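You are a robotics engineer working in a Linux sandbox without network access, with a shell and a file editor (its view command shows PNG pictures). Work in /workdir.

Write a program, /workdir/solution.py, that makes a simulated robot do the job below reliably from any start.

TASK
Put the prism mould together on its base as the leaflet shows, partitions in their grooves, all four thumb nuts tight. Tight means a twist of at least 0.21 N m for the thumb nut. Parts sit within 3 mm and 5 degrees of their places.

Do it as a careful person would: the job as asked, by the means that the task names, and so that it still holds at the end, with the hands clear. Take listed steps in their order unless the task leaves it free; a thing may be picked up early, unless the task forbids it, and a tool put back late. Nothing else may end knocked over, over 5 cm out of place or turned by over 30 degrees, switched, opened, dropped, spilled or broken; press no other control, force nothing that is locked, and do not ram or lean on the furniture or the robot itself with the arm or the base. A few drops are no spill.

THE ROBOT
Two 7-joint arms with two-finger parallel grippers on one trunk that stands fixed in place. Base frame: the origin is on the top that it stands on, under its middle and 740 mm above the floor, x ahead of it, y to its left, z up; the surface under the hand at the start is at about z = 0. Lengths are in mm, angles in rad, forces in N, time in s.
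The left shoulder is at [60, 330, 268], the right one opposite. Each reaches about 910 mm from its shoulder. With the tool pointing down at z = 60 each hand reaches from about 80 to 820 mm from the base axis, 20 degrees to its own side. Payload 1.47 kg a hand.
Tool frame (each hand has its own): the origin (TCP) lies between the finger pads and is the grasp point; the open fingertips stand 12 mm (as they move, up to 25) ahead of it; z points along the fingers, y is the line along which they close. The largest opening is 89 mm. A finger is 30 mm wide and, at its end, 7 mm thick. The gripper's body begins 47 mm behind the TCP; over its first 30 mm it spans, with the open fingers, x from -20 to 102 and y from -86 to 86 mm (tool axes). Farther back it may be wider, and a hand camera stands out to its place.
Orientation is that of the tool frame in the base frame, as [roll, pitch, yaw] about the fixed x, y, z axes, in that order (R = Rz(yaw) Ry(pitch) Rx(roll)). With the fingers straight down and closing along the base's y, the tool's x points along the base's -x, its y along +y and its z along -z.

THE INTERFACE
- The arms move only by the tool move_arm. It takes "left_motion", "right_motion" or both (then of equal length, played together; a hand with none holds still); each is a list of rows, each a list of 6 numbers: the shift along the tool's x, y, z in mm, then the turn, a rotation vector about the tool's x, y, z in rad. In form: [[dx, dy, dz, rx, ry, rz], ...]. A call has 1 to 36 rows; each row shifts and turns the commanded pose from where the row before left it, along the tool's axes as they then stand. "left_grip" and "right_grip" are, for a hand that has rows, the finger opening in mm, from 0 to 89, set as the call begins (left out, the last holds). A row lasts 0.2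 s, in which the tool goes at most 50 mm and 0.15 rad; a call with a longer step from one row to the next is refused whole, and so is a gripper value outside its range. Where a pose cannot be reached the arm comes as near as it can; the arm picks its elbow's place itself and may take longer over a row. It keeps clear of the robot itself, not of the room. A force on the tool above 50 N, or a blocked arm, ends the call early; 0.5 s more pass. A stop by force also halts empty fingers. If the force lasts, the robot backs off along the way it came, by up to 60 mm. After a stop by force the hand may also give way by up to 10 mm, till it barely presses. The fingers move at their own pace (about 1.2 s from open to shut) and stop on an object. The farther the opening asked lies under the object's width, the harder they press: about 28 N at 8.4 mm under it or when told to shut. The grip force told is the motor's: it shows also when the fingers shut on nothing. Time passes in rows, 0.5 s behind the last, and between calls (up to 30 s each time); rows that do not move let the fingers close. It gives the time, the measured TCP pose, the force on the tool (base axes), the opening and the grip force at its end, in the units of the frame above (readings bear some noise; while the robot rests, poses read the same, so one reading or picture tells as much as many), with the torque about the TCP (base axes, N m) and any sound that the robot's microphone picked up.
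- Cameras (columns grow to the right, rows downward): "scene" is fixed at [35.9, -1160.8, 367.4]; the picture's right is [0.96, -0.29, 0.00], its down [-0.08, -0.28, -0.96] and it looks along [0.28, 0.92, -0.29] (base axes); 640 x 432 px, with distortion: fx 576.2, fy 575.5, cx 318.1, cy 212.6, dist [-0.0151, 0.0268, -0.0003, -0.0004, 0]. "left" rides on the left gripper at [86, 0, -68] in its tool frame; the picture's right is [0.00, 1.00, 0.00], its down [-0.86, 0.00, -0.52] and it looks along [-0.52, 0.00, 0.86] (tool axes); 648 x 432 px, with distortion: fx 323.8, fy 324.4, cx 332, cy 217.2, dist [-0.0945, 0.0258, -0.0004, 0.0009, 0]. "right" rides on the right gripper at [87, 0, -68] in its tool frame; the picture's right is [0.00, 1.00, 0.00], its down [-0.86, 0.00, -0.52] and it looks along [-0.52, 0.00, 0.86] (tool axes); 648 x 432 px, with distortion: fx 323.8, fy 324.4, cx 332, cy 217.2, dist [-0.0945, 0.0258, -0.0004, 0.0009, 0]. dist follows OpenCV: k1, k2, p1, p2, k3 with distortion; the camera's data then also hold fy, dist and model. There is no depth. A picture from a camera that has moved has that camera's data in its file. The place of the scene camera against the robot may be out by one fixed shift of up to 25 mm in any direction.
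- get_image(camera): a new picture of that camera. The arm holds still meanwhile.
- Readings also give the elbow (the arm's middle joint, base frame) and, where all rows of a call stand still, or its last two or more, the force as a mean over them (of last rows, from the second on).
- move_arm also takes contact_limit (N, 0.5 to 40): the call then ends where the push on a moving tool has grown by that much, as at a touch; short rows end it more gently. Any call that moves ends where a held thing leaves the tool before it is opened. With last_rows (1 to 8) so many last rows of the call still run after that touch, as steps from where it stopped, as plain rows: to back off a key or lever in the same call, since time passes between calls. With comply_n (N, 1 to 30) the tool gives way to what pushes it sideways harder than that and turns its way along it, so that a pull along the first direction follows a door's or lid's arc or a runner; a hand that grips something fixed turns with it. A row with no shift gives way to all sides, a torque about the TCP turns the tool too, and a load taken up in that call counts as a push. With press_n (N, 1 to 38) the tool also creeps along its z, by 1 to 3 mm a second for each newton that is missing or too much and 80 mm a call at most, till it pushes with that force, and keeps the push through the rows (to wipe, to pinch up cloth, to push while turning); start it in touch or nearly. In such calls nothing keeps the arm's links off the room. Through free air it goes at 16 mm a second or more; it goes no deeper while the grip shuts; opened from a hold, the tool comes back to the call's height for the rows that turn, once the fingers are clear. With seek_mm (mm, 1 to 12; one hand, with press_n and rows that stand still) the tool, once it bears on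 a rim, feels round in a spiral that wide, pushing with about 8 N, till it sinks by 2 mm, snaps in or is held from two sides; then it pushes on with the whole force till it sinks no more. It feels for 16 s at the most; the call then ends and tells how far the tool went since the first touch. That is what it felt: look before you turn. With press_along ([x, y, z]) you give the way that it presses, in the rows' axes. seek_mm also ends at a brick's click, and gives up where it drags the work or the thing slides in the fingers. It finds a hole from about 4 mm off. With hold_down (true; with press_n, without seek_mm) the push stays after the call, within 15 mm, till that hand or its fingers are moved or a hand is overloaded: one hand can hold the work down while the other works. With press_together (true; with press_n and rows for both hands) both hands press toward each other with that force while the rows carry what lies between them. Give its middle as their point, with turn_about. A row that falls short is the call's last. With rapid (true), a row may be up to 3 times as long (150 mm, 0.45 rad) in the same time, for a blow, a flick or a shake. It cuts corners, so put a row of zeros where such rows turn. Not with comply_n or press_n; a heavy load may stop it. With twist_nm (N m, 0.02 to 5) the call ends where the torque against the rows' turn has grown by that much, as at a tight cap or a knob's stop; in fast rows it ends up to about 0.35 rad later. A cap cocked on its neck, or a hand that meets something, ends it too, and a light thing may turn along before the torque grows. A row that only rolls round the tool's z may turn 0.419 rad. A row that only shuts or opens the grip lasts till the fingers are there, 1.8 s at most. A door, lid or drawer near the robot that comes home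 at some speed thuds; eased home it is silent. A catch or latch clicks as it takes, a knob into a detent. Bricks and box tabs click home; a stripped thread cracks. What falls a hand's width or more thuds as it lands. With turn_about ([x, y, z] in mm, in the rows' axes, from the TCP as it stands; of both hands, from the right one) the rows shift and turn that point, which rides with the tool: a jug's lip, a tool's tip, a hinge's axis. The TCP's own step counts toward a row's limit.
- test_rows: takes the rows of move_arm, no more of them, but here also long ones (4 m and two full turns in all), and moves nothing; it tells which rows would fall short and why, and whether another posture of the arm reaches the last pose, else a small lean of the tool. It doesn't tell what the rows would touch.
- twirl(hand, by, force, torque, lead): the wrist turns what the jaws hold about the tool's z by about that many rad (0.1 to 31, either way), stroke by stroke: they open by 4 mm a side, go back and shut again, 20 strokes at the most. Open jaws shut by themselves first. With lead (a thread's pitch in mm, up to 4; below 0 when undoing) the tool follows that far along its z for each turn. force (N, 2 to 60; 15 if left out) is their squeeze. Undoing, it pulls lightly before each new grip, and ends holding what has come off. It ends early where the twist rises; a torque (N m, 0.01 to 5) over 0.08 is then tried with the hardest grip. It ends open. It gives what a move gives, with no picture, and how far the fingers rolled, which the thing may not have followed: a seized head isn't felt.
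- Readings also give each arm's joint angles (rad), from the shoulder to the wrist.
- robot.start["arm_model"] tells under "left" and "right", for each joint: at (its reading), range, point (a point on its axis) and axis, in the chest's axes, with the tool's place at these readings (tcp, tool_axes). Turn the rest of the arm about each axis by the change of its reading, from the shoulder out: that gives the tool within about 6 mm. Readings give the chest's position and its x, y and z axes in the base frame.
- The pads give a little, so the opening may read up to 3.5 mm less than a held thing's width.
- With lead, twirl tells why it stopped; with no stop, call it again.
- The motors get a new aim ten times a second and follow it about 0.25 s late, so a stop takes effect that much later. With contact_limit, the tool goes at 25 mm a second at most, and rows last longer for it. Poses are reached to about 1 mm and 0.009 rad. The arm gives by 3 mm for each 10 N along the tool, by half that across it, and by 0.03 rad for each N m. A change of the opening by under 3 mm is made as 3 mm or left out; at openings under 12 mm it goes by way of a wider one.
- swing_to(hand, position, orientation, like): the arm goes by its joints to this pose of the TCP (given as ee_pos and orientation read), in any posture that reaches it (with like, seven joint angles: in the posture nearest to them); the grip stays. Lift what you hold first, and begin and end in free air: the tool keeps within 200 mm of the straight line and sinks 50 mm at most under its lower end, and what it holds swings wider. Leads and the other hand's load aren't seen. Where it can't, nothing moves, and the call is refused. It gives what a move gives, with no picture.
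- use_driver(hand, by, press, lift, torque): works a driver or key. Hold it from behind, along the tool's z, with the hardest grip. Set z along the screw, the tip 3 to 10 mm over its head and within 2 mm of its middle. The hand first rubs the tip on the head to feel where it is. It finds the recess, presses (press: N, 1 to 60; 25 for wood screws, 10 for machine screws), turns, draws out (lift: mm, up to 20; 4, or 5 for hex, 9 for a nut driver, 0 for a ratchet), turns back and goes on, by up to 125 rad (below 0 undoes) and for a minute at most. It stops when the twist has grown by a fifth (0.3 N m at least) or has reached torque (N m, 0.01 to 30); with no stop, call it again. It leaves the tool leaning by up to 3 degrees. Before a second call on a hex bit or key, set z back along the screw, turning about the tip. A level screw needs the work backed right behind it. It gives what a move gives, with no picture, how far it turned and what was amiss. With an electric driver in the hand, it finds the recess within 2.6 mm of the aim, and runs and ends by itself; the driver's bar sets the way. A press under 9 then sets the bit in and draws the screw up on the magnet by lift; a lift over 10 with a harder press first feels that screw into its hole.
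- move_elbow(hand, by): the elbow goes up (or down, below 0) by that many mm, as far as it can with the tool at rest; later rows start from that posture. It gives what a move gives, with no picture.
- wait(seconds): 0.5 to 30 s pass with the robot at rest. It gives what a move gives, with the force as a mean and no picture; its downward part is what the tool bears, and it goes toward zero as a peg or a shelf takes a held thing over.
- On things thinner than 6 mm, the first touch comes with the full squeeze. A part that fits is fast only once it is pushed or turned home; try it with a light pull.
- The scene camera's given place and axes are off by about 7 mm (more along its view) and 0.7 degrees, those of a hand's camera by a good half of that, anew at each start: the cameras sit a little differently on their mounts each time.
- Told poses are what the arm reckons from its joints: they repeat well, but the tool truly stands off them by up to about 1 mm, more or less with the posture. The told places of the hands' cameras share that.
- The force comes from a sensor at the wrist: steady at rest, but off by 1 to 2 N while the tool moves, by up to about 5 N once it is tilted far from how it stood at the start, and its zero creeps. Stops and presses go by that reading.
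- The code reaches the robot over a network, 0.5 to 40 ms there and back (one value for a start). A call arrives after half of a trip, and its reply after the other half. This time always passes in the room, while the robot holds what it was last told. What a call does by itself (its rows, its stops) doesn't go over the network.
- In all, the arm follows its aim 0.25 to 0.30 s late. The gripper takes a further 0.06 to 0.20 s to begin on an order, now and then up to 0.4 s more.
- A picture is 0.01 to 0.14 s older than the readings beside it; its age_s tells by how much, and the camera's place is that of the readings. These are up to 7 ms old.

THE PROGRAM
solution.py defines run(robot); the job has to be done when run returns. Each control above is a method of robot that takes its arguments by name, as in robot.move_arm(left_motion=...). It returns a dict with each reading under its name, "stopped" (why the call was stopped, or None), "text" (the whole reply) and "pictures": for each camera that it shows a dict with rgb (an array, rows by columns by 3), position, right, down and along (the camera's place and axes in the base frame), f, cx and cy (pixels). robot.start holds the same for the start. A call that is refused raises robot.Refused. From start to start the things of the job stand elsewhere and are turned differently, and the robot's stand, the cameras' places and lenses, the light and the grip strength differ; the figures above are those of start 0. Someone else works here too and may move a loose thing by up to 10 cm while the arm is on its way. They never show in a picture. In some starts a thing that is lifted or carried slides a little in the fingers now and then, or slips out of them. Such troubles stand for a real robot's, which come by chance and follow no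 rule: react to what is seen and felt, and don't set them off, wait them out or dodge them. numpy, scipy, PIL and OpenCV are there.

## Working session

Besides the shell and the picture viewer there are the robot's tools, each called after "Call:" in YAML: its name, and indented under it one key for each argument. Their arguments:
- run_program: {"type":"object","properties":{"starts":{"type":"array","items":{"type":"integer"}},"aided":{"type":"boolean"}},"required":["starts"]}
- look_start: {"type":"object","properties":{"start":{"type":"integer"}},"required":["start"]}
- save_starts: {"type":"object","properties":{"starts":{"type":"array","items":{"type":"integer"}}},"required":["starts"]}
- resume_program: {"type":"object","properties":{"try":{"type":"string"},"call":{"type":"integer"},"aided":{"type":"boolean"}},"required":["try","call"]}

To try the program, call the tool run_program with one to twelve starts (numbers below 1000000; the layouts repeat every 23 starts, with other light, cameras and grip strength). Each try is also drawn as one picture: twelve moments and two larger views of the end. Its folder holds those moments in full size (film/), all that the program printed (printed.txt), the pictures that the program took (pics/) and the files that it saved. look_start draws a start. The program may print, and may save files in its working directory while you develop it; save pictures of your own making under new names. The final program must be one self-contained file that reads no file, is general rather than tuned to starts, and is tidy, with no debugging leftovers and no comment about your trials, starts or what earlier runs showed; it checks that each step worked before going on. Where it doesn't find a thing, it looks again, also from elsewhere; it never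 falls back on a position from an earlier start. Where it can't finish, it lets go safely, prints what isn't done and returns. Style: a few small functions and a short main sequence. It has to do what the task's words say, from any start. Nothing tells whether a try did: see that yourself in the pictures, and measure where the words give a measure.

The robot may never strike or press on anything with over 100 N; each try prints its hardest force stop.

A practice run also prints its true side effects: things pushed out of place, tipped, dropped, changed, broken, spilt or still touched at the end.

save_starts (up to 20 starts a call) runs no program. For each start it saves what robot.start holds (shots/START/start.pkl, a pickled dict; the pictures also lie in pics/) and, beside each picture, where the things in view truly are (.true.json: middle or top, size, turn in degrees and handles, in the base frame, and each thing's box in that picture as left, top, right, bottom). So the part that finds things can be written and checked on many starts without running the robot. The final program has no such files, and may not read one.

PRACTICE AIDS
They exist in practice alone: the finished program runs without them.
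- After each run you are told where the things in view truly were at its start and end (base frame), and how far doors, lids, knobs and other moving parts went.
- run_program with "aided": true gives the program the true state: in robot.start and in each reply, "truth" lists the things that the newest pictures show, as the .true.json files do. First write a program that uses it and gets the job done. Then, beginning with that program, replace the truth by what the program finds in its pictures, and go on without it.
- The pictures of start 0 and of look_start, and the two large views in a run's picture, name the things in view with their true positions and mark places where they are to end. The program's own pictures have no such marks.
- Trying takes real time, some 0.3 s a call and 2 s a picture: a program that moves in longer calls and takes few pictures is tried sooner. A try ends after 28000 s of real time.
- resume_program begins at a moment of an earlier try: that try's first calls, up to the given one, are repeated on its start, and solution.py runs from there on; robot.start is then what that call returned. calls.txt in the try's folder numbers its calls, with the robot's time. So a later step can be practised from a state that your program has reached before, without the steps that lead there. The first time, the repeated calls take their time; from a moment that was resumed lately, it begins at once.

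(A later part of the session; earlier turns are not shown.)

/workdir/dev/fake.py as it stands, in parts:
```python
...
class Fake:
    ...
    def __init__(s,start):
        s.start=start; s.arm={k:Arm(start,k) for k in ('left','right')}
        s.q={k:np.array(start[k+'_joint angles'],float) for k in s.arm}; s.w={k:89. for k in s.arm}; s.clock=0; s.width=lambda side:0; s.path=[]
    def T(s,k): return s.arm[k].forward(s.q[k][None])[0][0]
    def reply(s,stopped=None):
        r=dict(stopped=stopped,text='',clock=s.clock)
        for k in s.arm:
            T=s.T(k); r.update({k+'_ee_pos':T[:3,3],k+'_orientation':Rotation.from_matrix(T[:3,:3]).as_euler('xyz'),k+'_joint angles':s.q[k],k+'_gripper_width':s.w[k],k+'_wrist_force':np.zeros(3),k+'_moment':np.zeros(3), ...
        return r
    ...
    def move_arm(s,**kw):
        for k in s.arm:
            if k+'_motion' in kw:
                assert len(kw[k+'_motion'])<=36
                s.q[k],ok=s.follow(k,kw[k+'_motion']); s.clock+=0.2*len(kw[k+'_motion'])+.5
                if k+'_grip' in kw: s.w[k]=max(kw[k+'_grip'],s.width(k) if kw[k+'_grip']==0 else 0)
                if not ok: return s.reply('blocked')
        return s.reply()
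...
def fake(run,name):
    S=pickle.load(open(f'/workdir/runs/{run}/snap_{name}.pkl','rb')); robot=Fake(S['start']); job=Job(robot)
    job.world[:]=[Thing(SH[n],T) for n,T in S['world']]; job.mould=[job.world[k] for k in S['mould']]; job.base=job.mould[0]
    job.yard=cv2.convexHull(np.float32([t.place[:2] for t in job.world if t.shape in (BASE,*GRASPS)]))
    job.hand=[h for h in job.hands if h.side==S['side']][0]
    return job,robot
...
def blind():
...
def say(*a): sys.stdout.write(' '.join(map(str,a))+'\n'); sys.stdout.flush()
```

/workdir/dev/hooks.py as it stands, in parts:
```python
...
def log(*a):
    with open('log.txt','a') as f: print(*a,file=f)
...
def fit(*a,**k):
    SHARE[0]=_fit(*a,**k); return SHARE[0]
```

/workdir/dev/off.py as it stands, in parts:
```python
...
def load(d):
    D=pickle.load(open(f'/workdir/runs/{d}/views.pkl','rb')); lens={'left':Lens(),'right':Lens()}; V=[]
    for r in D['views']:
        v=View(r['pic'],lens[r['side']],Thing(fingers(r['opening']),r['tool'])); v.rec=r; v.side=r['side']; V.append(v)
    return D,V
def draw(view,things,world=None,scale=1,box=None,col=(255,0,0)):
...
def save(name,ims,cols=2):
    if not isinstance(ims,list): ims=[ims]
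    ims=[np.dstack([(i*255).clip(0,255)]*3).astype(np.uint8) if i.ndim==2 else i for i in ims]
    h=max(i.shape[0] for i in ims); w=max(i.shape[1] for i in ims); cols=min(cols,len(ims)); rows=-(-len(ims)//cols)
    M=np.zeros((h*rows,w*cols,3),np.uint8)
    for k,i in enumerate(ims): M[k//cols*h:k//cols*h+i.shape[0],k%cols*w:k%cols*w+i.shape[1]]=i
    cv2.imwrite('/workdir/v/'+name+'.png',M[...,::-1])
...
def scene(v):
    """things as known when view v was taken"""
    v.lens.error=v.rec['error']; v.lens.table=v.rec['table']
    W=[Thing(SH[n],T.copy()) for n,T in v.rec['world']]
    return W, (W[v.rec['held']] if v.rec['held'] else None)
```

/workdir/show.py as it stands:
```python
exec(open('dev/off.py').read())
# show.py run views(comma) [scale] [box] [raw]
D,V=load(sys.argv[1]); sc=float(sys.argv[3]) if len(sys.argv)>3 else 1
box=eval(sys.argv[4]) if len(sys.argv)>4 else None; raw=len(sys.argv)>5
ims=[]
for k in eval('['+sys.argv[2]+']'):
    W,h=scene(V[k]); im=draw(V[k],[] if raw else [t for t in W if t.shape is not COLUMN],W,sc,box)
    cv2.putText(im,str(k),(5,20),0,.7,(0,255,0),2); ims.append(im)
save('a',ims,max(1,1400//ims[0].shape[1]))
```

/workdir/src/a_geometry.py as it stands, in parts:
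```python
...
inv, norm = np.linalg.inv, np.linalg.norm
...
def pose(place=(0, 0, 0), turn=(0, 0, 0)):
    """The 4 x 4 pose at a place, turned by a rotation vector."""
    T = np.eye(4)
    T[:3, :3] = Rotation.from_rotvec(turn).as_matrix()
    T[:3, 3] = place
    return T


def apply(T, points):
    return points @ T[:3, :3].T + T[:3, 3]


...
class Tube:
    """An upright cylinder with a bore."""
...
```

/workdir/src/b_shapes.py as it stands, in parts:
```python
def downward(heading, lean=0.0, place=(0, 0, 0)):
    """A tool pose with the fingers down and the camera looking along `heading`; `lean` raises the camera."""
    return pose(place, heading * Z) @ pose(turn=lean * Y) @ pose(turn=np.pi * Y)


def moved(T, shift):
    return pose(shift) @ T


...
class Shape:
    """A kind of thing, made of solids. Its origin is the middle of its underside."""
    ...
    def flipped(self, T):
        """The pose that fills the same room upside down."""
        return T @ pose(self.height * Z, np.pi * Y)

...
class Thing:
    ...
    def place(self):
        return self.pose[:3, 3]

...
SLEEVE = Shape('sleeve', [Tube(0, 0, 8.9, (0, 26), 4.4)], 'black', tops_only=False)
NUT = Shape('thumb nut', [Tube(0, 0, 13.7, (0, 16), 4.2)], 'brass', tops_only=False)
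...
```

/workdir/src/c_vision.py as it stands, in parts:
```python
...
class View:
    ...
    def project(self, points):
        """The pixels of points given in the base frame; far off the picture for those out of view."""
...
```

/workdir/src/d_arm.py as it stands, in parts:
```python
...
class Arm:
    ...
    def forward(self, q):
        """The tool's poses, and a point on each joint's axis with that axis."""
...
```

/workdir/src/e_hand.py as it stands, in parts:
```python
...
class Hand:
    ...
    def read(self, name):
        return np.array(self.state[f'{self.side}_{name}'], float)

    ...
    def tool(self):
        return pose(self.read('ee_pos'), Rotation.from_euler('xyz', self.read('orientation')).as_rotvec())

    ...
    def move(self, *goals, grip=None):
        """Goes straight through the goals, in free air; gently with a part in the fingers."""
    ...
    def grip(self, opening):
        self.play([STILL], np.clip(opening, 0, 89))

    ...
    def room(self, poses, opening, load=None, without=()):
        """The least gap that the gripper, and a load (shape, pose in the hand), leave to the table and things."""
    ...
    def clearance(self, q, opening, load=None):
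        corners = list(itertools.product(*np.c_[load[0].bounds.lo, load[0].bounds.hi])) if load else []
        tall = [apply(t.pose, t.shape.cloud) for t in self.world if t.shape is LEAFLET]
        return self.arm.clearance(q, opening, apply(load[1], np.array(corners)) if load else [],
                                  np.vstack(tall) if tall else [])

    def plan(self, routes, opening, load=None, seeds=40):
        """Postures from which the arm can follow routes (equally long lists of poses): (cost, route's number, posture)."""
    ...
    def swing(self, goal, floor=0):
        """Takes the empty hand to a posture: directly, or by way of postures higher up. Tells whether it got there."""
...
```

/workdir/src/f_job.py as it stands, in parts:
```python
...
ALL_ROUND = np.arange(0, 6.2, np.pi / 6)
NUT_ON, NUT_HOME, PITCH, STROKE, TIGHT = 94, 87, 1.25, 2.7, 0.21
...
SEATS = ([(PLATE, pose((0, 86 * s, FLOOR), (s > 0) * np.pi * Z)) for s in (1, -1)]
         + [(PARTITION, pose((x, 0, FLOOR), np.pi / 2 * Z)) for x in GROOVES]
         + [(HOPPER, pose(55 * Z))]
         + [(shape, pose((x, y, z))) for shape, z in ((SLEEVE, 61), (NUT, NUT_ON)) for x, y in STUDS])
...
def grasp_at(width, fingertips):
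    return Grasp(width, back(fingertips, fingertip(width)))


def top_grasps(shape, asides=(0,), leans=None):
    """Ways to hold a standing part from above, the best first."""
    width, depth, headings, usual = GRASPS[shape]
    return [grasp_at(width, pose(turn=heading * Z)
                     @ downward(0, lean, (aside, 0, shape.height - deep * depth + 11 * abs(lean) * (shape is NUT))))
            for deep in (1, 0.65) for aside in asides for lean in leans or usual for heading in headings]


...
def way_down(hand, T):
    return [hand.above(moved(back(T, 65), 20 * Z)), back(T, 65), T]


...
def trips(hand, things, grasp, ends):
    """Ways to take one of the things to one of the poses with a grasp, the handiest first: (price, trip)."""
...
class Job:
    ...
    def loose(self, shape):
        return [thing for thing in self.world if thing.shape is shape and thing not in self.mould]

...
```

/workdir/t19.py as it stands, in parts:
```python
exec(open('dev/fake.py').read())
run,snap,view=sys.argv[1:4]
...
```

```bash
cd /workdir && cat > t20.py <<'E'
exec(open('dev/fake.py').read())
job,robot=fake('032_start111','11'); blind(); h=job.hand
D,V=load('032_start111')
q0=np.array([0.95,0.52,-2.25,2.39,-2.71,-1.13,-2.1]); robot.q['right']=q0; robot.move_arm(); h.state.update(robot.reply())
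for k in (63,64,65,66,67):
    h.move(V[k].rec['tool']) if k!=65 else h.move(moved(h.tool,130*Z),V[k].rec['tool'])
    say(k,h.tool[:3,3].round(),h.read('joint angles'))
W,_=scene(V[67]); job.world[:]=W; nut=[t for t in W if t.shape is NUT and t.place[2]>50][0]
width,depth=28,12
grips = [grasp_at(width, downward(heading, 0, nut.place + (NUT.height - depth) * Z)).pose for heading in ALL_ROUND]
routes = [way_down(h, T) + [T @ pose(turn=k * STROKE / 3 * Z) for k in (1, 2, 3)] for T in grips]
h.grip(42); opts=h.plan(routes,42); say(len(opts))
for c,k,q in opts[:12]: say(round(c,2),k,q)
say('clearance here',h.clearance(h.read('joint angles')[None],42),h.room([h.tool],42))
for c,k,q in opts[:3]: say(h.swing(q))
E
python3 t20.py
```

```text
63 [ 146. -457.   92.] [ 1.09  0.54 -2.36  2.85 -2.6  -0.77 -2.28]
64 [ 147. -456.   26.] [ 0.85  0.22 -2.05  2.88 -2.63 -0.42 -2.21]
65 [ 224. -275.  150.] [ 2.09  0.85 -2.28  2.75 -2.46 -1.13 -2.83]
66 [ 223. -274.  191.] [ 2.09  0.89 -2.35  2.66 -2.53 -1.27 -2.8 ]
67 [ 283. -254.  210.] [ 1.93  0.78 -2.15  2.43 -2.48 -1.28 -2.69]
3
5.51 7 [ 2.06 -1.04 -0.99  2.48  2.33 -1.46 -2.15]
6.62 8 [ 1.82 -0.73 -0.98  2.43  2.52 -1.25 -2.98]
9.18 11 [ 1.73 -1.6  -0.82  2.66 -0.89  1.92 -1.25]
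clearance here [0.39] 60.0
False
False
False
```

```bash
cd /workdir && for d in runs/032_*; do awk '/snapshot 1[1-4]/{print; f=1} f&&/swing/{s=$0} f&&/placed/{p=1} p&&/mould/{print s; p=0}' $d/log.txt | grep swing | cut -c10-100; echo; done; cat > t20.py <<'E'
exec(open('dev/fake.py').read())
job,robot=fake('032_start111','11'); blind(); h=job.hand
robot.q['right']=np.array([0,-.6,0,2.2,0,1.6,0]); h.state.update(robot.reply())
for place in ([224,-274,92],[224,-320,92],[224,-366,92]):
  for stroke in (2.7,1.8):
    grips = [grasp_at(28, downward(heading, 0, np.array(place) + 4 * Z)).pose for heading in ALL_ROUND]
    routes = [way_down(h, T) + [T @ pose(turn=k * stroke / 3 * Z) for k in (1, 2, 3)] for T in grips]
    opts=h.plan(routes,42,seeds=300); say(place,stroke,len(opts))
    for c,k,q in opts[:4]: say('   ',round(c,2),k,q)
E
python3 t20.py
```

```text
right ok [ 0.58 -0.87 -0.01  2.78 -0.    1.23 -2.57] [ 257. -203.  210.] dev 0.02 dq 0.19 t
right ok [ 1.12 -0.88 -0.99  2.45  2.42 -1.35 -2.59] [ 268. -439.  210.] dev 0.00 dq 0.76 t
right ok [ 1.74 -0.85 -1.38  2.05  2.29 -1.39 -0.92] [ 397. -415.  210.] dev 0.01 dq 0.32 t
right ok [ 2.3  -0.53 -1.62  1.98  2.57 -1.2  -2.76] [ 396. -224.  210.] dev 0.07 dq 3.15 t

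right ok [ 2.06 -1.05 -0.99  2.48  2.33 -1.47 -2.15] [ 282. -255.  210.] dev 0.03 dq 0.37 t
right ok [ 0.91 -0.87 -0.99  2.45  2.43 -1.34 -0.72] [ 241. -479.  210.] dev 0.02 dq 0.28 t
right ok [ 1.66 -0.57 -1.64  1.94  2.54 -1.22 -1.34] [ 397. -466.  210.] dev 0.02 dq 2.03 t
right ok [ 2.1  -0.69 -1.44  2.06  2.42 -1.28 -0.63] [ 396. -274.  210.] dev 0.01 dq 0.55 t

right ok [ 2.06 -1.04 -0.99  2.48  2.33 -1.46 -2.15] [ 282. -252.  210.] dev 0.03 dq 2.71 t
right ok [ 0.91 -0.87 -0.99  2.45  2.42 -1.34 -0.71] [ 241. -480.  210.] dev 0.02 dq 0.22 t
right ok [ 1.65 -0.55 -1.64  1.94  2.55 -1.22 -1.35] [ 396. -465.  210.] dev 0.03 dq 0.60 t
right ok [ 1.09 -0.63 -0.81  2.48 -0.48  1.17 -2.56] [ 397. -273.  210.] dev 0.02 dq 0.57 t

right ok [ 2.06 -1.04 -0.99  2.48  2.33 -1.46 -2.15] [ 282. -254.  210.] dev 0.02 dq 2.76 t
right ok [ 0.9  -0.86 -0.99  2.45  2.43 -1.33 -0.73] [ 241. -479.  210.] dev 0.01 dq 0.21 t
right ok [ 1.66 -0.85 -1.44  1.99  2.29 -1.39 -0.04] [ 396. -467.  210.] dev 0.01 dq 0.86 t
right ok [ 2.1  -0.69 -1.44  2.06  2.42 -1.28 -0.63] [ 396. -274.  210.] dev 0.01 dq 0.54 t

right ok [ 2.4  -0.93 -0.99  2.46  2.39 -1.38 -1.31] [ 231. -168.  210.] dev 0.03 dq 3.13 t
right ok [ 1.41 -0.89 -0.99  2.45  2.41 -1.35 -2.83] [ 290. -379.  210.] dev 0.01 dq 2.58 t
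right ok [ 1.8  -0.67 -1.43  2.07  2.44 -1.27 -1.44] [ 394. -364.  210.] dev 0.03 dq 0.23 t
right ok [ 1.67 -0.73 -1.05  2.38 -0.66  1.26 -0.58] [ 394. -175.  210.] dev 0.03 dq 1.14 t

right ok [ 2.06 -1.04 -0.99  2.48  2.33 -1.46 -2.15] [ 282. -254.  210.] dev 0.03 dq 0.55 t
right ok [ 0.91 -0.86 -0.99  2.45  2.43 -1.33 -0.72] [ 241. -479.  210.] dev 0.02 dq 0.30 t
right ok [ 1.65 -0.57 -1.63  1.94  2.53 -1.23 -1.33] [ 396. -466.  209.] dev 0.03 dq 0.50 t
right ok [ 2.09 -0.69 -1.44  2.06  2.42 -1.28 -0.63] [ 396. -275.  210.] dev 0.01 dq 0.96 t

right ok [ 2.06 -1.04 -0.99  2.48  2.33 -1.46 -2.15] [ 282. -253.  210.] dev 0.02 dq 2.76 t
right ok [ 0.91 -0.87 -0.99  2.45  2.42 -1.34 -0.71] [ 241. -479.  210.] dev 0.03 dq 0.30 t
right ok [ 1.65 -0.57 -1.63  1.95  2.54 -1.22 -1.33] [ 396. -465.  210.] dev 0.03 dq 0.53 t
right ok [ 2.1  -0.69 -1.43  2.06  2.42 -1.28 -0.62] [ 395. -273.  210.] dev 0.01 dq 0.58 t


right ok [ 2.06 -1.04 -0.99  2.48  2.33 -1.46 -2.15] [ 282. -254.  211.] dev 0.02 dq 2.78 t
right ok [ 0.92 -0.87 -0.99  2.45  2.42 -1.34 -0.71] [ 242. -478.  210.] dev 0.02 dq 0.54 t
right ok [ 1.65 -0.6  -1.6   1.95  2.5  -1.24 -2.86] [ 396. -464.  210.] dev 0.07 dq 1.15 t
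right ok [ 2.1  -0.69 -1.44  2.06  2.43 -1.28 -0.63] [ 395. -273.  210.] dev 0.02 dq 0.80 t


[224, -274, 92] 2.7 21
    5.27 7 [ 1.95 -0.89 -0.99  2.45  2.41 -1.36 -2.29]
    5.27 7 [ 1.94 -0.88 -0.99  2.45  2.42 -1.35 -2.3 ]
    5.29 7 [ 1.91 -0.85 -0.99  2.45  2.44 -1.32 -2.34]
    5.71 8 [ 2.06 -1.05 -0.99  2.48  2.32 -1.47 -2.67]
[224, -274, 92] 1.8 97
    4.37 6 [ 1.88 -0.81 -0.99  2.44  2.46 -1.3  -1.85]
    4.44 7 [ 1.8  -0.72 -0.97  2.43  2.52 -1.24 -2.47]
    4.45 6 [ 1.78 -0.7  -0.97  2.42  2.54 -1.23 -1.98]
    4.5 7 [ 1.78 -0.7  -0.97  2.42  2.54 -1.23 -2.5 ]
[224, -320, 92] 2.7 6
    5.14 7 [ 1.67 -0.88 -0.99  2.45  2.41 -1.35 -2.57]
    5.19 7 [ 1.63 -0.83 -0.99  2.44  2.45 -1.31 -2.63]
    5.23 7 [ 1.61 -0.81 -0.99  2.44  2.46 -1.3  -2.65]
    5.63 7 [ 1.54 -0.72 -0.97  2.43  2.52 -1.24 -2.74]
[224, -320, 92] 1.8 45
    4.43 5 [ 1.59 -0.79 -0.98  2.44  2.48 -1.28 -1.62]
    4.44 6 [ 1.56 -0.75 -0.98  2.43  2.51 -1.26 -2.19]
    4.47 5 [ 1.63 -0.83 -0.99  2.44  2.45 -1.31 -1.58]
    4.49 6 [ 1.54 -0.72 -0.97  2.43  2.52 -1.24 -2.22]
[224, -366, 92] 2.7 29
    4.81 10 [ 1.67  0.53 -2.24  2.4  -2.69 -1.14  0.2 ]
    4.83 9 [ 1.82  0.45 -2.32  2.38 -2.78 -1.1   0.86]
    4.93 10 [ 1.64  0.55 -2.23  2.4  -2.67 -1.15  0.18]
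    5.0 7 [ 1.39 -0.87 -0.99  2.45  2.42 -1.34 -2.86]
[224, -366, 92] 1.8 96
    4.3 6 [ 1.28 -0.75 -0.98  2.43  2.5  -1.26 -2.46]
    4.31 6 [ 1.33 -0.8  -0.99  2.44  2.47 -1.29 -2.41]
    4.34 6 [ 1.27 -0.73 -0.98  2.43  2.52 -1.25 -2.48]
    4.35 6 [ 1.36 -0.84 -0.99  2.44  2.45 -1.31 -2.37]
```

```bash
cd /workdir && cat > t20.py <<'E'
exec(open('dev/fake.py').read())
job,robot=fake('032_start100','0'); blind(); h=job.hand
robot.q['right']=np.array([0,-.6,0,2.2,0,1.6,0]); h.state.update(robot.reply())
shape,seat=SEATS[0]; things=job.loose(shape)
def sv(q):
    T,p,a=h.arm.forward(q); J=np.concatenate([np.cross(a,T[:,None,:3,3]-p)/300,a],2); return np.linalg.svd(J,compute_uv=False)[:,-1]
say('sv',sv(np.array([[-1.67,-0.26,2.37,2.6,0.2,0.1,0.37],[-1.31,-0.14,1.97,2.63,-0.07,0.19,0.57],[-0.43,-0.16,1.11,2.64,0.02,0.31,0.5],[-0.14,-0.46,0.78,2.51,0.29,0.71,0.26],[0,-.6,0,2.2,0,1.6,0],[0,0,0,2.2,0,1.6,0],[0,-.6,0,2.2,0,0,0],[1.95,-0.89,-0.99,2.45,2.41,-1.36,-2.29],[0,.9,0,.8,0,1.3,0]])))
for seeds in (40,160):
  for rank,grasp in enumerate(top_grasps(shape)):
    t=time.time(); tr=list(trips(h,things,grasp,[job.base.pose@seat])); t1=time.time()-t
    opts=h.plan([t.route for _,t in tr],grasp.width+14,(shape,inv(grasp.pose)),seeds)
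    say(seeds,rank,len(tr),[tuple(x.start[:2,3].round()) for _,x in tr],len(opts),'%.1f %.1f'%(t1,time.time()-t))
    for c,k,q in opts[:3]: say('    ',round(c,2),k,q)
E
python3 t20.py
```

```text
sv [0.15 0.1  0.13 0.34 0.49 0.49 0.26 0.42 0.13]
40 0 2 [(np.float64(253.0), np.float64(-61.0)), (np.float64(253.0), np.float64(-61.0))] 0 0.1 0.1
40 1 4 [(np.float64(119.0), np.float64(-112.0)), (np.float64(253.0), np.float64(-61.0)), (np.float64(119.0), np.float64(-112.0)), (np.float64(253.0), np.float64(-61.0))] 0 0.1 0.2
40 2 4 [(np.float64(119.0), np.float64(-112.0)), (np.float64(253.0), np.float64(-61.0)), (np.float64(119.0), np.float64(-112.0)), (np.float64(253.0), np.float64(-61.0))] 1 0.1 0.2
     5.37 1 [-0.35  0.8   1.78  2.06 -0.72  1.77 -2.93]
40 3 4 [(np.float64(119.0), np.float64(-112.0)), (np.float64(253.0), np.float64(-61.0)), (np.float64(119.0), np.float64(-112.0)), (np.float64(253.0), np.float64(-61.0))] 0 0.1 0.2
40 4 4 [(np.float64(253.0), np.float64(-61.0)), (np.float64(119.0), np.float64(-112.0)), (np.float64(253.0), np.float64(-61.0)), (np.float64(119.0), np.float64(-112.0))] 0 0.1 0.2
40 5 4 [(np.float64(119.0), np.float64(-112.0)), (np.float64(253.0), np.float64(-61.0)), (np.float64(119.0), np.float64(-112.0)), (np.float64(253.0), np.float64(-61.0))] 0 0.1 0.2
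40 6 4 [(np.float64(119.0), np.float64(-112.0)), (np.float64(253.0), np.float64(-61.0)), (np.float64(119.0), np.float64(-112.0)), (np.float64(253.0), np.float64(-61.0))] 0 0.1 0.2
40 7 4 [(np.float64(119.0), np.float64(-112.0)), (np.float64(253.0), np.float64(-61.0)), (np.float64(119.0), np.float64(-112.0)), (np.float64(253.0), np.float64(-61.0))] 0 0.1 0.2
160 0 2 [(np.float64(253.0), np.float64(-61.0)), (np.float64(253.0), np.float64(-61.0))] 1 0.1 0.2
     8.44 0 [ 1.73  0.44 -0.88  1.76 -2.95 -1.3  -0.72]
160 1 4 [(np.float64(119.0), np.float64(-112.0)), (np.float64(253.0), np.float64(-61.0)), (np.float64(119.0), np.float64(-112.0)), (np.float64(253.0), np.float64(-61.0))] 6 0.1 0.3
     5.5 1 [ 2.58 -1.03 -1.05  2.37  2.19 -1.27 -2.7 ]
     5.66 1 [ 2.6  -1.07 -1.05  2.38  2.16 -1.3  -2.67]
     6.22 1 [ 2.67 -1.18 -1.03  2.4   2.09 -1.4  -2.59]
160 2 4 [(np.float64(119.0), np.float64(-112.0)), (np.float64(253.0), np.float64(-61.0)), (np.float64(119.0), np.float64(-112.0)), (np.float64(253.0), np.float64(-61.0))] 1 0.1 0.3
     5.23 1 [-0.29  0.96  1.82  2.04 -0.8   1.87 -2.84]
160 3 4 [(np.float64(119.0), np.float64(-112.0)), (np.float64(253.0), np.float64(-61.0)), (np.float64(119.0), np.float64(-112.0)), (np.float64(253.0), np.float64(-61.0))] 3 0.1 0.3
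     6.06 1 [ 2.46 -1.22 -0.94  2.52  2.09 -1.26 -2.64]
     7.06 1 [ 2.57 -1.37 -0.92  2.54  2.01 -1.41 -2.55]
     7.29 1 [ 2.58 -1.38 -0.92  2.54  2.   -1.42 -2.54]
160 4 4 [(np.float64(253.0), np.float64(-61.0)), (np.float64(119.0), np.float64(-112.0)), (np.float64(253.0), np.float64(-61.0)), (np.float64(119.0), np.float64(-112.0))] 4 0.1 0.3
     4.71 2 [ 0.59 -0.22  0.43  2.28 -0.03  1.28  2.65]
     4.73 2 [ 0.58 -0.22  0.44  2.28 -0.03  1.28  2.65]
     8.0 1 [ 2.74  1.26 -2.34  2.69 -2.15 -1.52  1.84]
160 5 4 [(np.float64(119.0), np.float64(-112.0)), (np.float64(253.0), np.float64(-61.0)), (np.float64(119.0), np.float64(-112.0)), (np.float64(253.0), np.float64(-61.0))] 4 0.1 0.3
     5.75 1 [ 2.61 -1.09 -1.05  2.38  2.15 -1.32 -2.66]
     6.07 1 [ 2.65 -1.16 -1.04  2.39  2.11 -1.38 -2.61]
     7.23 1 [ 2.74 -1.3  -1.01  2.41  2.02 -1.51 -2.52]
160 6 4 [(np.float64(119.0), np.float64(-112.0)), (np.float64(253.0), np.float64(-61.0)), (np.float64(119.0), np.float64(-112.0)), (np.float64(253.0), np.float64(-61.0))] 2 0.1 0.3
     5.09 1 [-0.29  0.96  1.82  2.04 -0.8   1.87 -2.84]
     6.61 1 [-0.37  0.72  1.76  2.06 -0.67  1.72 -2.98]
160 7 4 [(np.float64(119.0), np.float64(-112.0)), (np.float64(253.0), np.float64(-61.0)), (np.float64(119.0), np.float64(-112.0)), (np.float64(253.0), np.float64(-61.0))] 4 0.1 0.3
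     6.07 1 [ 2.47 -1.24 -0.94  2.52  2.09 -1.27 -2.64]
     6.1 1 [ 2.49 -1.26 -0.93  2.53  2.07 -1.3  -2.62]
     7.56 1 [ 2.59 -1.4  -0.92  2.55  1.99 -1.44 -2.53]
```

```bash
cd /workdir && for s in 102 103 104 106; do echo "== $s"; grep -v "swing\|stock" runs/032_start$s/log.txt | grep -B4 -A2 TROUBLE | cut -c1-170; done; grep -h "snug" runs/032_*/log.txt | awk '{print $(NF)}' | tr '\n' ' '
```

```text
== 102
[v42 c233] mould 0.93 D[0.07 0.16 0.11] r[-0.1 -0.   0.1]
[v42 c233] placed [0.99 0.91 0.83] D[-0.06 -0.28  0.05] r[ 0.1 -0.2  1.3]
#### snapshot 6 call 234 clock 352.1
[v42 c237] trip hopper [ 330. -681.   -1.] [ 310. -370.   53.] lean 0.10 cost 18.02
[v44 c240] TROUBLE the hopper is not where it was [ 338. -681.   90.] 358.70 
[v54 c278] trip hopper [ 270. -683.   -1.] [ 310. -370.   53.] lean -0.15 cost 16.54
[v55 c280] hover 0.99 D[0.2  0.01 0.11] r[1.8 0.5 0.2]
--
[v70 c383] trip sleeve [ 553. -605.   -2.] [ 396. -274.   60.] lean 0.43 cost 24.91
[v71 c385] hover 0.89 D[ 2.08  0.24 -0.13] r[ 0.  -0.2  0. ]
[v71 c388] gripped 17.60 27.5 [-0.3 -1.   0.1] D[-0.5   0.32 -0.22] r[-2.7 -1.2 -5.4]
[v72 c389] held 0.74 D[-1.27  0.41 -0.24] r[-2.7 -1.2 -5.4] 0.48 17.60
[v73 c391] TROUBLE the sleeve slipped out of the fingers [ 553. -616.  150.] 566.20 
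[v83 c429] trip sleeve [ 553. -608.   -2.] [ 396. -274.   60.] lean 0.43 cost 24.04
[v84 c431] hover 0.87 D[ 1.82 -0.02 -0.06] r[-0.1 -0.2 -0. ]
== 103
[v69 c695] trip thumb nut [  64. -434.   -2.] [ 396. -273.   93.] lean 0.20 cost 24.34
[v70 c697] hover 0.79 D[2.2  1.23 0.17] r[-0.  -0.1 -0. ]
[v70 c700] gripped 28.10 23.5 [-1.6 -0.2  2. ] D[-0.19  0.61  0.03] r[ 4.7 -3.   5.7]
[v71 c701] held 0.68 D[-0.77  0.41 -0.15] r[ 4.7 -3.3  5.7] 0.27 28.10
[v72 c703] TROUBLE the thumb nut slipped out of the fingers [  70. -516.  127.] 1074.10 
[v82 c745] trip thumb nut [ -60. -492.   -1.] [ 396. -273.   93.] lean -0.20 cost 21.53
[v84 c748] TROUBLE the thumb nut is not where it was [ -75. -499.   92.] 1139.40 
[v94 c789] trip thumb nut [ -60. -492.   -6.] [ 396. -273.   93.] lean -0.20 cost 28.22
[v95 c791] hover 0.78 D[ 0.18  0.03 -0.04] r[-0.1 -0.1  0.1]
[v95 c794] gripped 28.10 24.2 [-0.6 -0.4  5.3] D[-0.29 -0.81  2.84] r[-2.8  1.9 -0.7]
[v96 c795] held 0.63 D[-0.18 -0.64  0.07] r[-2.8  2.1 -0.7] -0.54 28.10
[v97 c797] TROUBLE the thumb nut slipped out of the fingers [ -66. -494.   97.] 1200.50 
[v107 c837] trip thumb nut [ -62. -492.   -5.] [ 396. -273.   93.] lean 0.00 cost 24.10
[v108 c839] hover 0.79 D[-0.57 -0.13 -0.14] r[0.1 0.2 0. ]
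--
[v110 c853] felt [-0.25 -0.5  -2.81] [ 0.1 -0.9  0.6] [ 0.09 -0.03 -0.01]
[v111 c857] mould 0.92 D[-0.09  0.02  0.72] r[ 0.1  0.2 -0.4]
[v111 c857] placed [0.56 0.53 0.43] D[-1.07  0.17 -0.04] r[-0.  -0.3  0. ]
[v117 c885] trip thumb nut [ 395. -274.   92.] [ 395. -273.   93.] lean 0.00 cost 6.53
[v119 c888] TROUBLE the thumb nut is not where it was [ 395. -274.  186.] 1322.00 
[v142 c965] placed [0.93 0.91 0.71] D[ 0.14 -0.98 -0.01] r[ 0.1  0.  -0. ]
[v143 c971] mould 0.88 D[ 0.6  -1.3  -1.61] r[ 0.   0.1 -0.9]
== 104
[v10 c40] trip end plate [190. -74.  -1.] [ 224. -370.   14.] lean -0.39 cost 21.35
[v11 c42] hover 0.96 D[0.1  0.34 0.07] r[ 0.  -0.2 -1. ]
[v11 c45] gripped 12.00 27.9 [-1.4  0.1  0.4] D[-0.3   0.51  0.02] r[-0.3  6.5  2.3]
[v12 c46] held 0.93 D[-0.01 -0.11  0.19] r[-0.3  6.1  1.6] -0.11 12.00
[v13 c49] TROUBLE the end plate slipped out of the fingers [ 224. -380.  163.] 94.80 
[v23 c89] trip end plate [ 271. -381.   22.] [300. -60. 150.] lean 0.00 cost 19.21
[v24 c91] hover 0.91 D[-1.4   0.25 -0.31] r[-0.3  0.3 -0.2]
--
#### snapshot 6 call 299 clock 481.9
[v56 c302] trip hopper [ 322. -642.   -1.] [ 309. -371.   54.] lean -0.15 cost 16.39
[v57 c304] hover 1.00 D[-0.1   0.01 -0.26] r[0.9 0.4 0.1]
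[v57 c307] gripped 6.10 27.8 [-1.1 -1.5  1.4] D[0.52 0.39 1.  ] r[-0.7  0.2  0.6]
[v58 c308] TROUBLE the fingers missed the hopper [ 326. -643.   27.] 492.90 
[v68 c349] trip hopper [ 332. -718.   -1.] [ 309. -371.   54.] lean 0.10 cost 20.40
[v69 c351] hover 0.99 D[-0.02  0.34  0.06] r[ 2.8 -1.6  0. ]
--
[v84 c458] trip sleeve [ 558. -620.   -1.] [ 395. -274.   60.] lean 0.00 cost 21.50
[v85 c460] hover 0.95 D[ 1.06 -0.18 -0.09] r[ 0.  -0.3 -0.1]
[v85 c463] gripped 17.30 28.5 [ 0.1 -0.3  1.1] D[ 0.01  0.15 -0.14] r[-0.8 -3.8 -0.6]
[v86 c464] held 0.63 D[-0.06  0.19  0.13] r[-0.8 -3.9 -0.6] 0.22 17.30
[v87 c466] TROUBLE the sleeve slipped out of the fingers [ 506. -589.  162.] 718.40 
[v97 c504] trip sleeve [ 528. -696.    8.] [ 478. -696.    0.] lean -0.88 cost 9.82
[v98 c506] hover 0.93 D[-0.27  0.51 -1.37] r[0.9 0.1 0. ]
== 106
[v43 c265] trip sleeve [ 466. -567.    0.] [ 223. -366.   61.] lean 0.00 cost 20.93
[v44 c267] hover 0.90 D[ 0.18  0.72 -0.16] r[-0.1 -0.2  0.8]
[v44 c270] gripped 17.60 27.0 [0.1 0.2 0.1] D[ 0.22  0.14 -0.02] r[-1.7  2.1 -1.6]
[v45 c271] held 0.68 D[-0.57  0.25  0.13] r[-1.7  2.  -1.6] 0.32 17.60
[v46 c273] TROUBLE the sleeve slipped out of the fingers [ 442. -529.  162.] 404.10 
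[v56 c311] drag sleeve 0 [ 386. -398.   48.] [ 0.  0. -1.] [ -0. -35.   0.]
[v70 c370] trip sleeve [ 511. -592.    0.] [ 223. -366.   61.] lean -0.25 cost 22.81
0.36] 0.34] 0.34] 0.37] 0.39] 0.36] ] 0.37] 0.33] 0.35] 0.32] 0.33] 0.32] 0.35] 0.36] 0.33] 0.32] 0.41] 0.34] 0.34] 0.35] 0.43] 0.39] 0.42] 0.32] 0.36] 0.35] 0.35] 0.35] 0.33] 0.32] 0.35] 
```

```bash
cd /workdir && grep -v "swing" runs/032_start103/log.txt | sed -n '/c695/,$p' | sed -E "s/stock.*\('thu/stock .. ('thu/" | cut -c1-210; python3 show.py 032_start103 82,83,84,95,108,110,111,118,142 0.7
```

```text
[v69 c695] trip thumb nut [  64. -434.   -2.] [ 396. -273.   93.] lean 0.20 cost 24.34
[v70 c697] hover 0.79 D[2.2  1.23 0.17] r[-0.  -0.1 -0. ]
[v70 c700] gripped 28.10 23.5 [-1.6 -0.2  2. ] D[-0.19  0.61  0.03] r[ 4.7 -3.   5.7]
[v71 c701] held 0.68 D[-0.77  0.41 -0.15] r[ 4.7 -3.3  5.7] 0.27 28.10
[v72 c703] TROUBLE the thumb nut slipped out of the fingers [  70. -516.  127.] 1074.10 
[v82 c742] stock .. ('thu', -60, -492, -1, array([-0., -0.,  1.]))]
[v82 c742] stock .. ('thu', -60, -492, -1, array([-0., -0.,  1.]))]
[v82 c745] trip thumb nut [ -60. -492.   -1.] [ 396. -273.   93.] lean -0.20 cost 21.53
[v84 c748] TROUBLE the thumb nut is not where it was [ -75. -499.   92.] 1139.40 
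[v94 c785] stock .. ('thu', -60, -492, -6, array([-0.03, -0.02,  1.  ]))]
[v94 c785] stock .. ('thu', -60, -492, -6, array([-0.03, -0.02,  1.  ]))]
[v94 c789] trip thumb nut [ -60. -492.   -6.] [ 396. -273.   93.] lean -0.20 cost 28.22
[v95 c791] hover 0.78 D[ 0.18  0.03 -0.04] r[-0.1 -0.1  0.1]
[v95 c794] gripped 28.10 24.2 [-0.6 -0.4  5.3] D[-0.29 -0.81  2.84] r[-2.8  1.9 -0.7]
[v96 c795] held 0.63 D[-0.18 -0.64  0.07] r[-2.8  2.1 -0.7] -0.54 28.10
[v97 c797] TROUBLE the thumb nut slipped out of the fingers [ -66. -494.   97.] 1200.50 
[v107 c833] stock .. ('thu', -62, -492, -5, array([ 0.02, -0.02,  1.  ]))]
[v107 c833] stock .. ('thu', -62, -492, -5, array([ 0.02, -0.02,  1.  ]))]
[v107 c837] trip thumb nut [ -62. -492.   -5.] [ 396. -273.   93.] lean 0.00 cost 24.10
[v108 c839] hover 0.79 D[-0.57 -0.13 -0.14] r[0.1 0.2 0. ]
[v108 c842] gripped 27.10 24.3 [-0.2 -0.3  5.3] D[0.41 0.14 2.55] r[-3.6  7.3 -2. ]
[v109 c843] held 0.65 D[-0.6   0.23 -0.02] r[-3.6  7.2 -2. ] 0.34 27.10
[v110 c847] slide [np.float32(0.43), np.float32(0.59), np.float32(0.28), np.float32(0.32), np.float32(0.37)] D[ 0.03 -0.06 -3.02] r[-0. -0. -0.]
[v110 c847] mould 0.94 D[-0.01  0.04 -0.77] r[0.  0.2 1.5]
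[v110 c848] aimed D[-0.1   0.05 -0.21] r[-0.5  2.8  0.4] [-0.6 -0.7 -0.8] [ 0.11 -0.11  0.01]
[v110 c853] felt [-0.25 -0.5  -2.81] [ 0.1 -0.9  0.6] [ 0.09 -0.03 -0.01]
[v111 c857] mould 0.92 D[-0.09  0.02  0.72] r[ 0.1  0.2 -0.4]
[v111 c857] placed [0.56 0.53 0.43] D[-1.07  0.17 -0.04] r[-0.  -0.3  0. ]
[v117 c882] stock .. ('thu', 395, -274, 92, array([-0.,  0.,  1.]))]
[v117 c882] stock .. ('thu', 395, -274, 92, array([-0.,  0.,  1.]))]
[v117 c885] trip thumb nut [ 395. -274.   92.] [ 395. -273.   93.] lean 0.00 cost 6.53
[v119 c888] TROUBLE the thumb nut is not where it was [ 395. -274.  186.] 1322.00 
[v129 c925] stock [('lea', 469, -327)]
[v141 c962] stock [('lea', 469, -327)]
[v142 c965] placed [0.93 0.91 0.71] D[ 0.14 -0.98 -0.01] r[ 0.1  0.  -0. ]
[v143 c971] mould 0.88 D[ 0.6  -1.3  -1.61] r[ 0.   0.1 -0.9]
[v143 c978] unwound 2.70 6.18 D[-0.2   1.   -0.16] r[ 4.   3.  -3.2]
[v143 c983] unwound 2.70 5.64 D[ 0.5  -0.   -0.03] r[-2.2  3.  -3.2]
[v143 c988] unwound 2.70 5.10 D[-0.3   0.3  -0.39] r[ 0.  1. -1.]
[v143 c993] unwound 2.70 4.57 D[ 0.4  -0.9   0.45] r[ 2.   5.  -5.2]
[v143 c998] unwound 2.70 4.03 D[ 0.4   0.5  -0.41] r[-1.  -4.  -3.2]
[v143 c1003] unwound 2.71 3.49 D[ 0.1  -0.    0.23] r[ 4.  -4.  -5.2]
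[v143 c1008] unwound 2.70 2.95 D[0.4  0.2  0.56] r[ 4.   5.  -5.2]
[v143 c1013] unwound 2.70 2.42 D[-0.3  0.1 -0.1] r[ 0.   0.  -1.2]
[v143 c1018] unwound 2.70 1.88 D[0.   0.2  0.24] r[ 0.  -1.  -6.2]
[v143 c1023] unwound 2.70 1.34 D[0.1  0.7  0.17] r[-3.2  8.  -5.2]
[v143 c1028] unwound 2.71 0.80 D[0.1  0.3  0.42] r[0. 4. 0.]
[v143 c1033] unwound 2.70 0.26 D[ 0.09 -0.9   0.45] r[-3.2 -4.  -5.2]
[v143 c1038] unwound 2.71 0.00 D[-0.2  -0.4  -0.08] r[-3.2 -2.   0. ]
[v143 c1043] unwound 2.70 0.00 D[0.8  0.4  0.32] r[ 0.  -2.  -2.2]
[v143 c1048] unwound 0.20 0.00 D[-0.6   0.6  -0.28] r[ 4.  1. -1.]
[v143 c1062] snug [0.   0.07 0.1  0.18 0.22 0.2  0.19 0.13 0.11 0.03 0.02 0.22 0.29 0.33]
```

View /workdir/v/a.png

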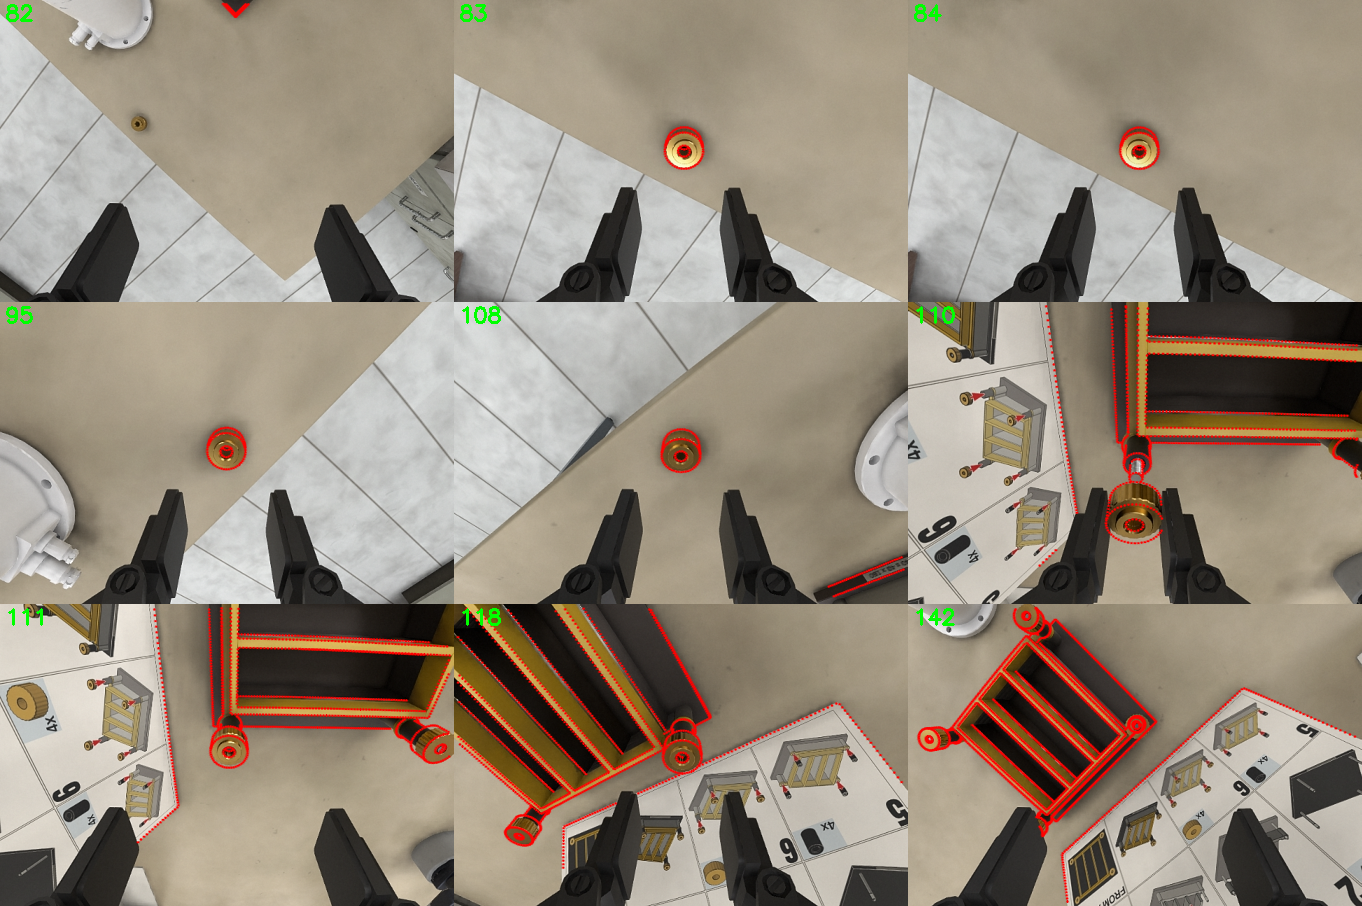

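```bash
cd /workdir && cat > t20.py <<'E'
exec(open('dev/off.py').read())
D,V=load('032_start103'); ims=[]
for k,sel in ((70,None),(71,None),(83,None),(95,None),(108,None),(110,None),(118,None),(143,None)):
    W,h=scene(V[k]); nuts=[t for t in W if t.shape is NUT]
    n=min(nuts,key=lambda t:norm(t.place-V[k].rec['tool'][:3,3])); u=V[k].project(n.place+8*Z).astype(int); r=58 if h else 42
    ims.append(draw(V[k],[],W,340/(2*r),(u[0]-r,u[1]-r,u[0]+r,u[1]+r)))
save('a',ims,4)
E
python3 t20.py; ls start0/pics
```

```text
000_left.json
000_left.png
000_right.json
000_right.png
000_scene.json
000_scene.png
```

View /workdir/v/a.png

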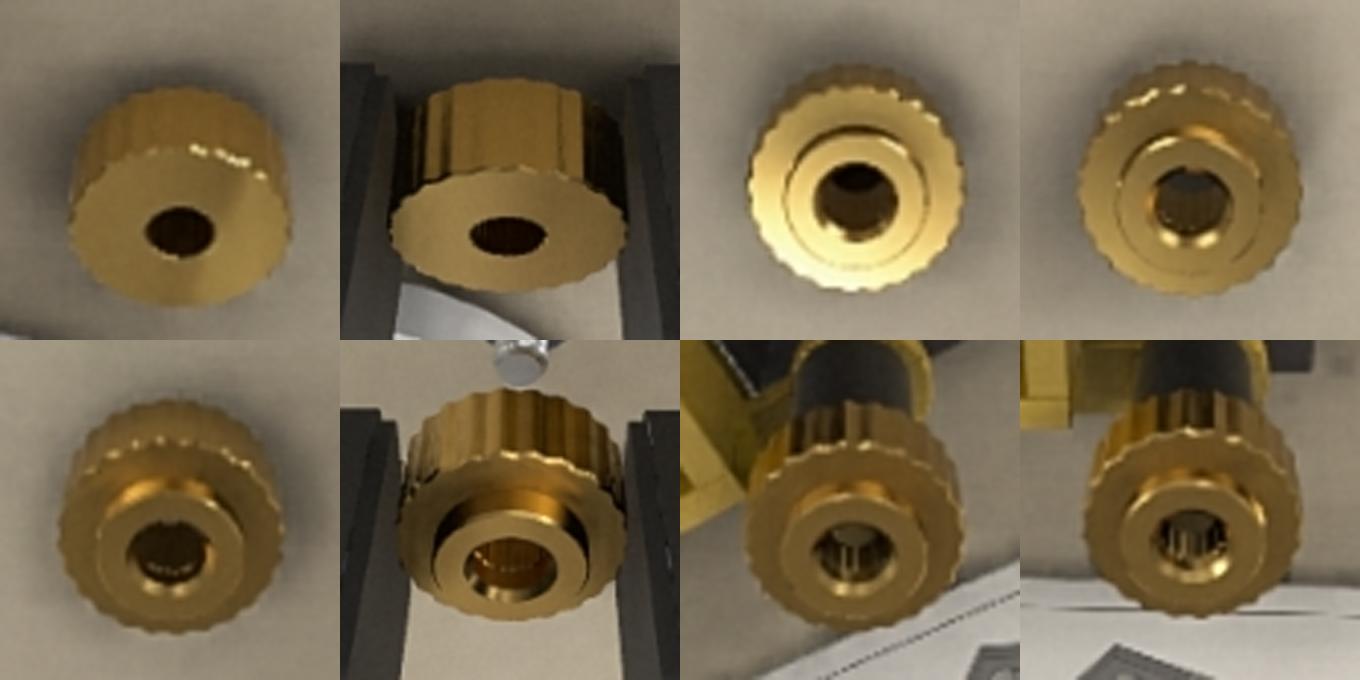

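```bash
cd /workdir && cat > t20.py <<'E'
exec(open('dev/off.py').read())
D,V=load('032_start103')
def nutshape(c,r,b): return Shape('thumb nut',[Tube(0,0,13.7,(c,16),4.2),Tube(0,0,r,(0,c),b)],'brass',tops_only=False)
def trial(S,k,flip):
    W,h=scene(V[k]); n=min([t for t in W if t.shape is NUT],key=lambda t:norm(t.place-V[k].rec['tool'][:3,3])); W.remove(n)
    P=pose(n.place*(1,1,0)+Z*(-1.5 if n.place[2]<50 else n.place[2]))
    t=Thing(S,S.flipped(P) if flip else P); fr=pose(t.place)
    s=fit([t],[V[k]],W,reach=8,frame=fr); return s
for c,r,b in ((3,9,5.2),(4,9,5.2),(5,9,5.2),(4,8.5,5.2),(4,9.4,5.2),(4,9,4.2),(4,9,4.8),(4,9,5.6),(3.5,9,5.2)):
    S=nutshape(c,r,b)
    print(c,r,b,'inv',np.array([[trial(S,k,f) for f in (1,0)] for k in (83,95,108,118,143)]).T.round(2).tolist(),'up',np.array([[trial(S,k,f) for f in (0,1)] for k in (70,65,60)]).T.round(2).tolist())
E
grep -A1 "trip thumb" runs/032_start103/log.txt | grep hover | cut -c1-30; python3 t20.py
```

```text
[v55 c345] hover 0.84 D[ 0.76 
[v60 c463] hover 0.83 D[0.56 0
[v65 c580] hover 0.80 D[ 0.93 
[v70 c697] hover 0.79 D[2.2  1
[v95 c791] hover 0.78 D[ 0.18 
[v108 c839] hover 0.79 D[-0.57
3 9 5.2 inv [[0.75, 0.8199999928474426, 0.8600000143051147, 0.800000011920929, 0.8100000023841858], [0.6299999952316284, 0.6899999976158142, 0.6399999856948853, 0.6299999952316284, 0.75]] up [[0.8199999928474426, 0.9100000262260437, 0.9100000262260437], [0.5600000023841858, 0.5899999737739563, 0.550000011920929]]
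4 9 5.2 inv [[0.8899999856948853, 0.8600000143051147, 0.8999999761581421, 0.8299999833106995, 0.8500000238418579], [0.550000011920929, 0.7599999904632568, 0.6600000262260437, 0.6899999976158142, 0.6600000262260437]] up [[0.9800000190734863, 0.9200000166893005, 0.8999999761581421], [0.3199999928474426, 0.4300000071525574, 0.46000000834465027]]
5 9 5.2 inv [[0.9100000262260437, 0.8600000143051147, 0.8999999761581421, 0.8199999928474426, 0.8500000238418579], [0.6299999952316284, 0.7799999713897705, 0.6800000071525574, 0.7699999809265137, 0.7799999713897705]] up [[0.9800000190734863, 0.8999999761581421, 0.8600000143051147], [0.3400000035762787, 0.4000000059604645, 0.3700000047683716]]
4 8.5 5.2 inv [[0.8600000143051147, 0.8500000238418579, 0.800000011920929, 0.7300000190734863, 0.7799999713897705], [0.550000011920929, 0.7599999904632568, 0.6600000262260437, 0.6899999976158142, 0.6600000262260437]] up [[0.9800000190734863, 0.9200000166893005, 0.8999999761581421], [0.44999998807907104, 0.4300000071525574, 0.44999998807907104]]
4 9.4 5.2 inv [[0.8700000047683716, 0.8600000143051147, 0.8600000143051147, 0.8700000047683716, 0.8700000047683716], [0.550000011920929, 0.7599999904632568, 0.6600000262260437, 0.6899999976158142, 0.6600000262260437]] up [[0.9800000190734863, 0.9200000166893005, 0.8999999761581421], [0.3100000023841858, 0.4300000071525574, 0.46000000834465027]]
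4 9 4.2 inv [[0.8199999928474426, 0.8799999952316284, 0.8700000047683716, 0.8500000238418579, 0.8500000238418579], [0.5799999833106995, 0.7300000190734863, 0.6800000071525574, 0.6899999976158142, 0.6600000262260437]] up [[0.9800000190734863, 0.9599999785423279, 0.9300000071525574], [0.4099999964237213, 0.41999998688697815, 0.4099999964237213]]
4 9 4.8 inv [[0.8199999928474426, 0.8199999928474426, 0.8299999833106995, 0.8199999928474426, 0.8299999833106995], [0.6100000143051147, 0.7099999785423279, 0.6499999761581421, 0.6899999976158142, 0.6600000262260437]] up [[0.9800000190734863, 0.9200000166893005, 0.8899999856948853], [0.47999998927116394, 0.4300000071525574, 0.4699999988079071]]
4 9 5.6 inv [[0.8399999737739563, 0.8600000143051147, 0.8799999952316284, 0.8100000023841858, 0.8399999737739563], [0.5699999928474426, 0.75, 0.6899999976158142, 0.6899999976158142, 0.6600000262260437]] up [[0.9800000190734863, 0.9200000166893005, 0.8999999761581421], [0.33000001311302185, 0.4300000071525574, 0.49000000953674316]]
3.5 9 5.2 inv [[0.8600000143051147, 0.8500000238418579, 0.9300000071525574, 0.8299999833106995, 0.8399999737739563], [0.6200000047683716, 0.699999988079071, 0.6499999761581421, 0.6499999761581421, 0.7400000095367432]] up [[0.949999988079071, 0.949999988079071, 0.9200000166893005], [0.5400000214576721, 0.5400000214576721, 0.5400000214576721]]
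```

```bash
cd /workdir && grep -l "sleeve slipped" runs/0[23]*/log.txt | tr '\n' ' '; echo; cat > t20.py <<'E'
exec(open('dev/off.py').read())
import re
ims=[]
for d in sorted(glob.glob('runs/02[3-7]*/log.txt')+glob.glob('runs/032*/log.txt')):
    L=open(d).read()
    if 'sleeve slipped' not in L: continue
    D,V=load(d.split('/')[1]); after=False; first=True
    lines=L.splitlines()
    for i,l in enumerate(lines):
        if 'sleeve slipped' in l: after=True
        if 'trip sleeve' in l and (after or (first and len(ims)<1)):
            first=False
            k=int(re.match(r'\[v(\d+)',l).group(1))+1
            W,h=scene(V[k]); n=min([t for t in W if t.shape is SLEEVE],key=lambda t:norm(t.place-V[k].rec['tool'][:3,3]))
            u=V[k].project(apply(n.pose,16*Z)).astype(int); r=40
            im=draw(V[k],[],W,170/(2*r),(u[0]-r,u[1]-r,u[0]+r,u[1]+r)); cv2.putText(im,'%s v%d'%(d.split('/')[1].replace('start',''),k),(2,14),0,.45,(0,255,0),1); ims.append(im)
    del D,V
save('a',ims,8)
E
python3 t20.py
```

```text
runs/024_start17/log.txt runs/027_start12/log.txt runs/032_start102/log.txt runs/032_start104/log.txt runs/032_start106/log.txt 
```

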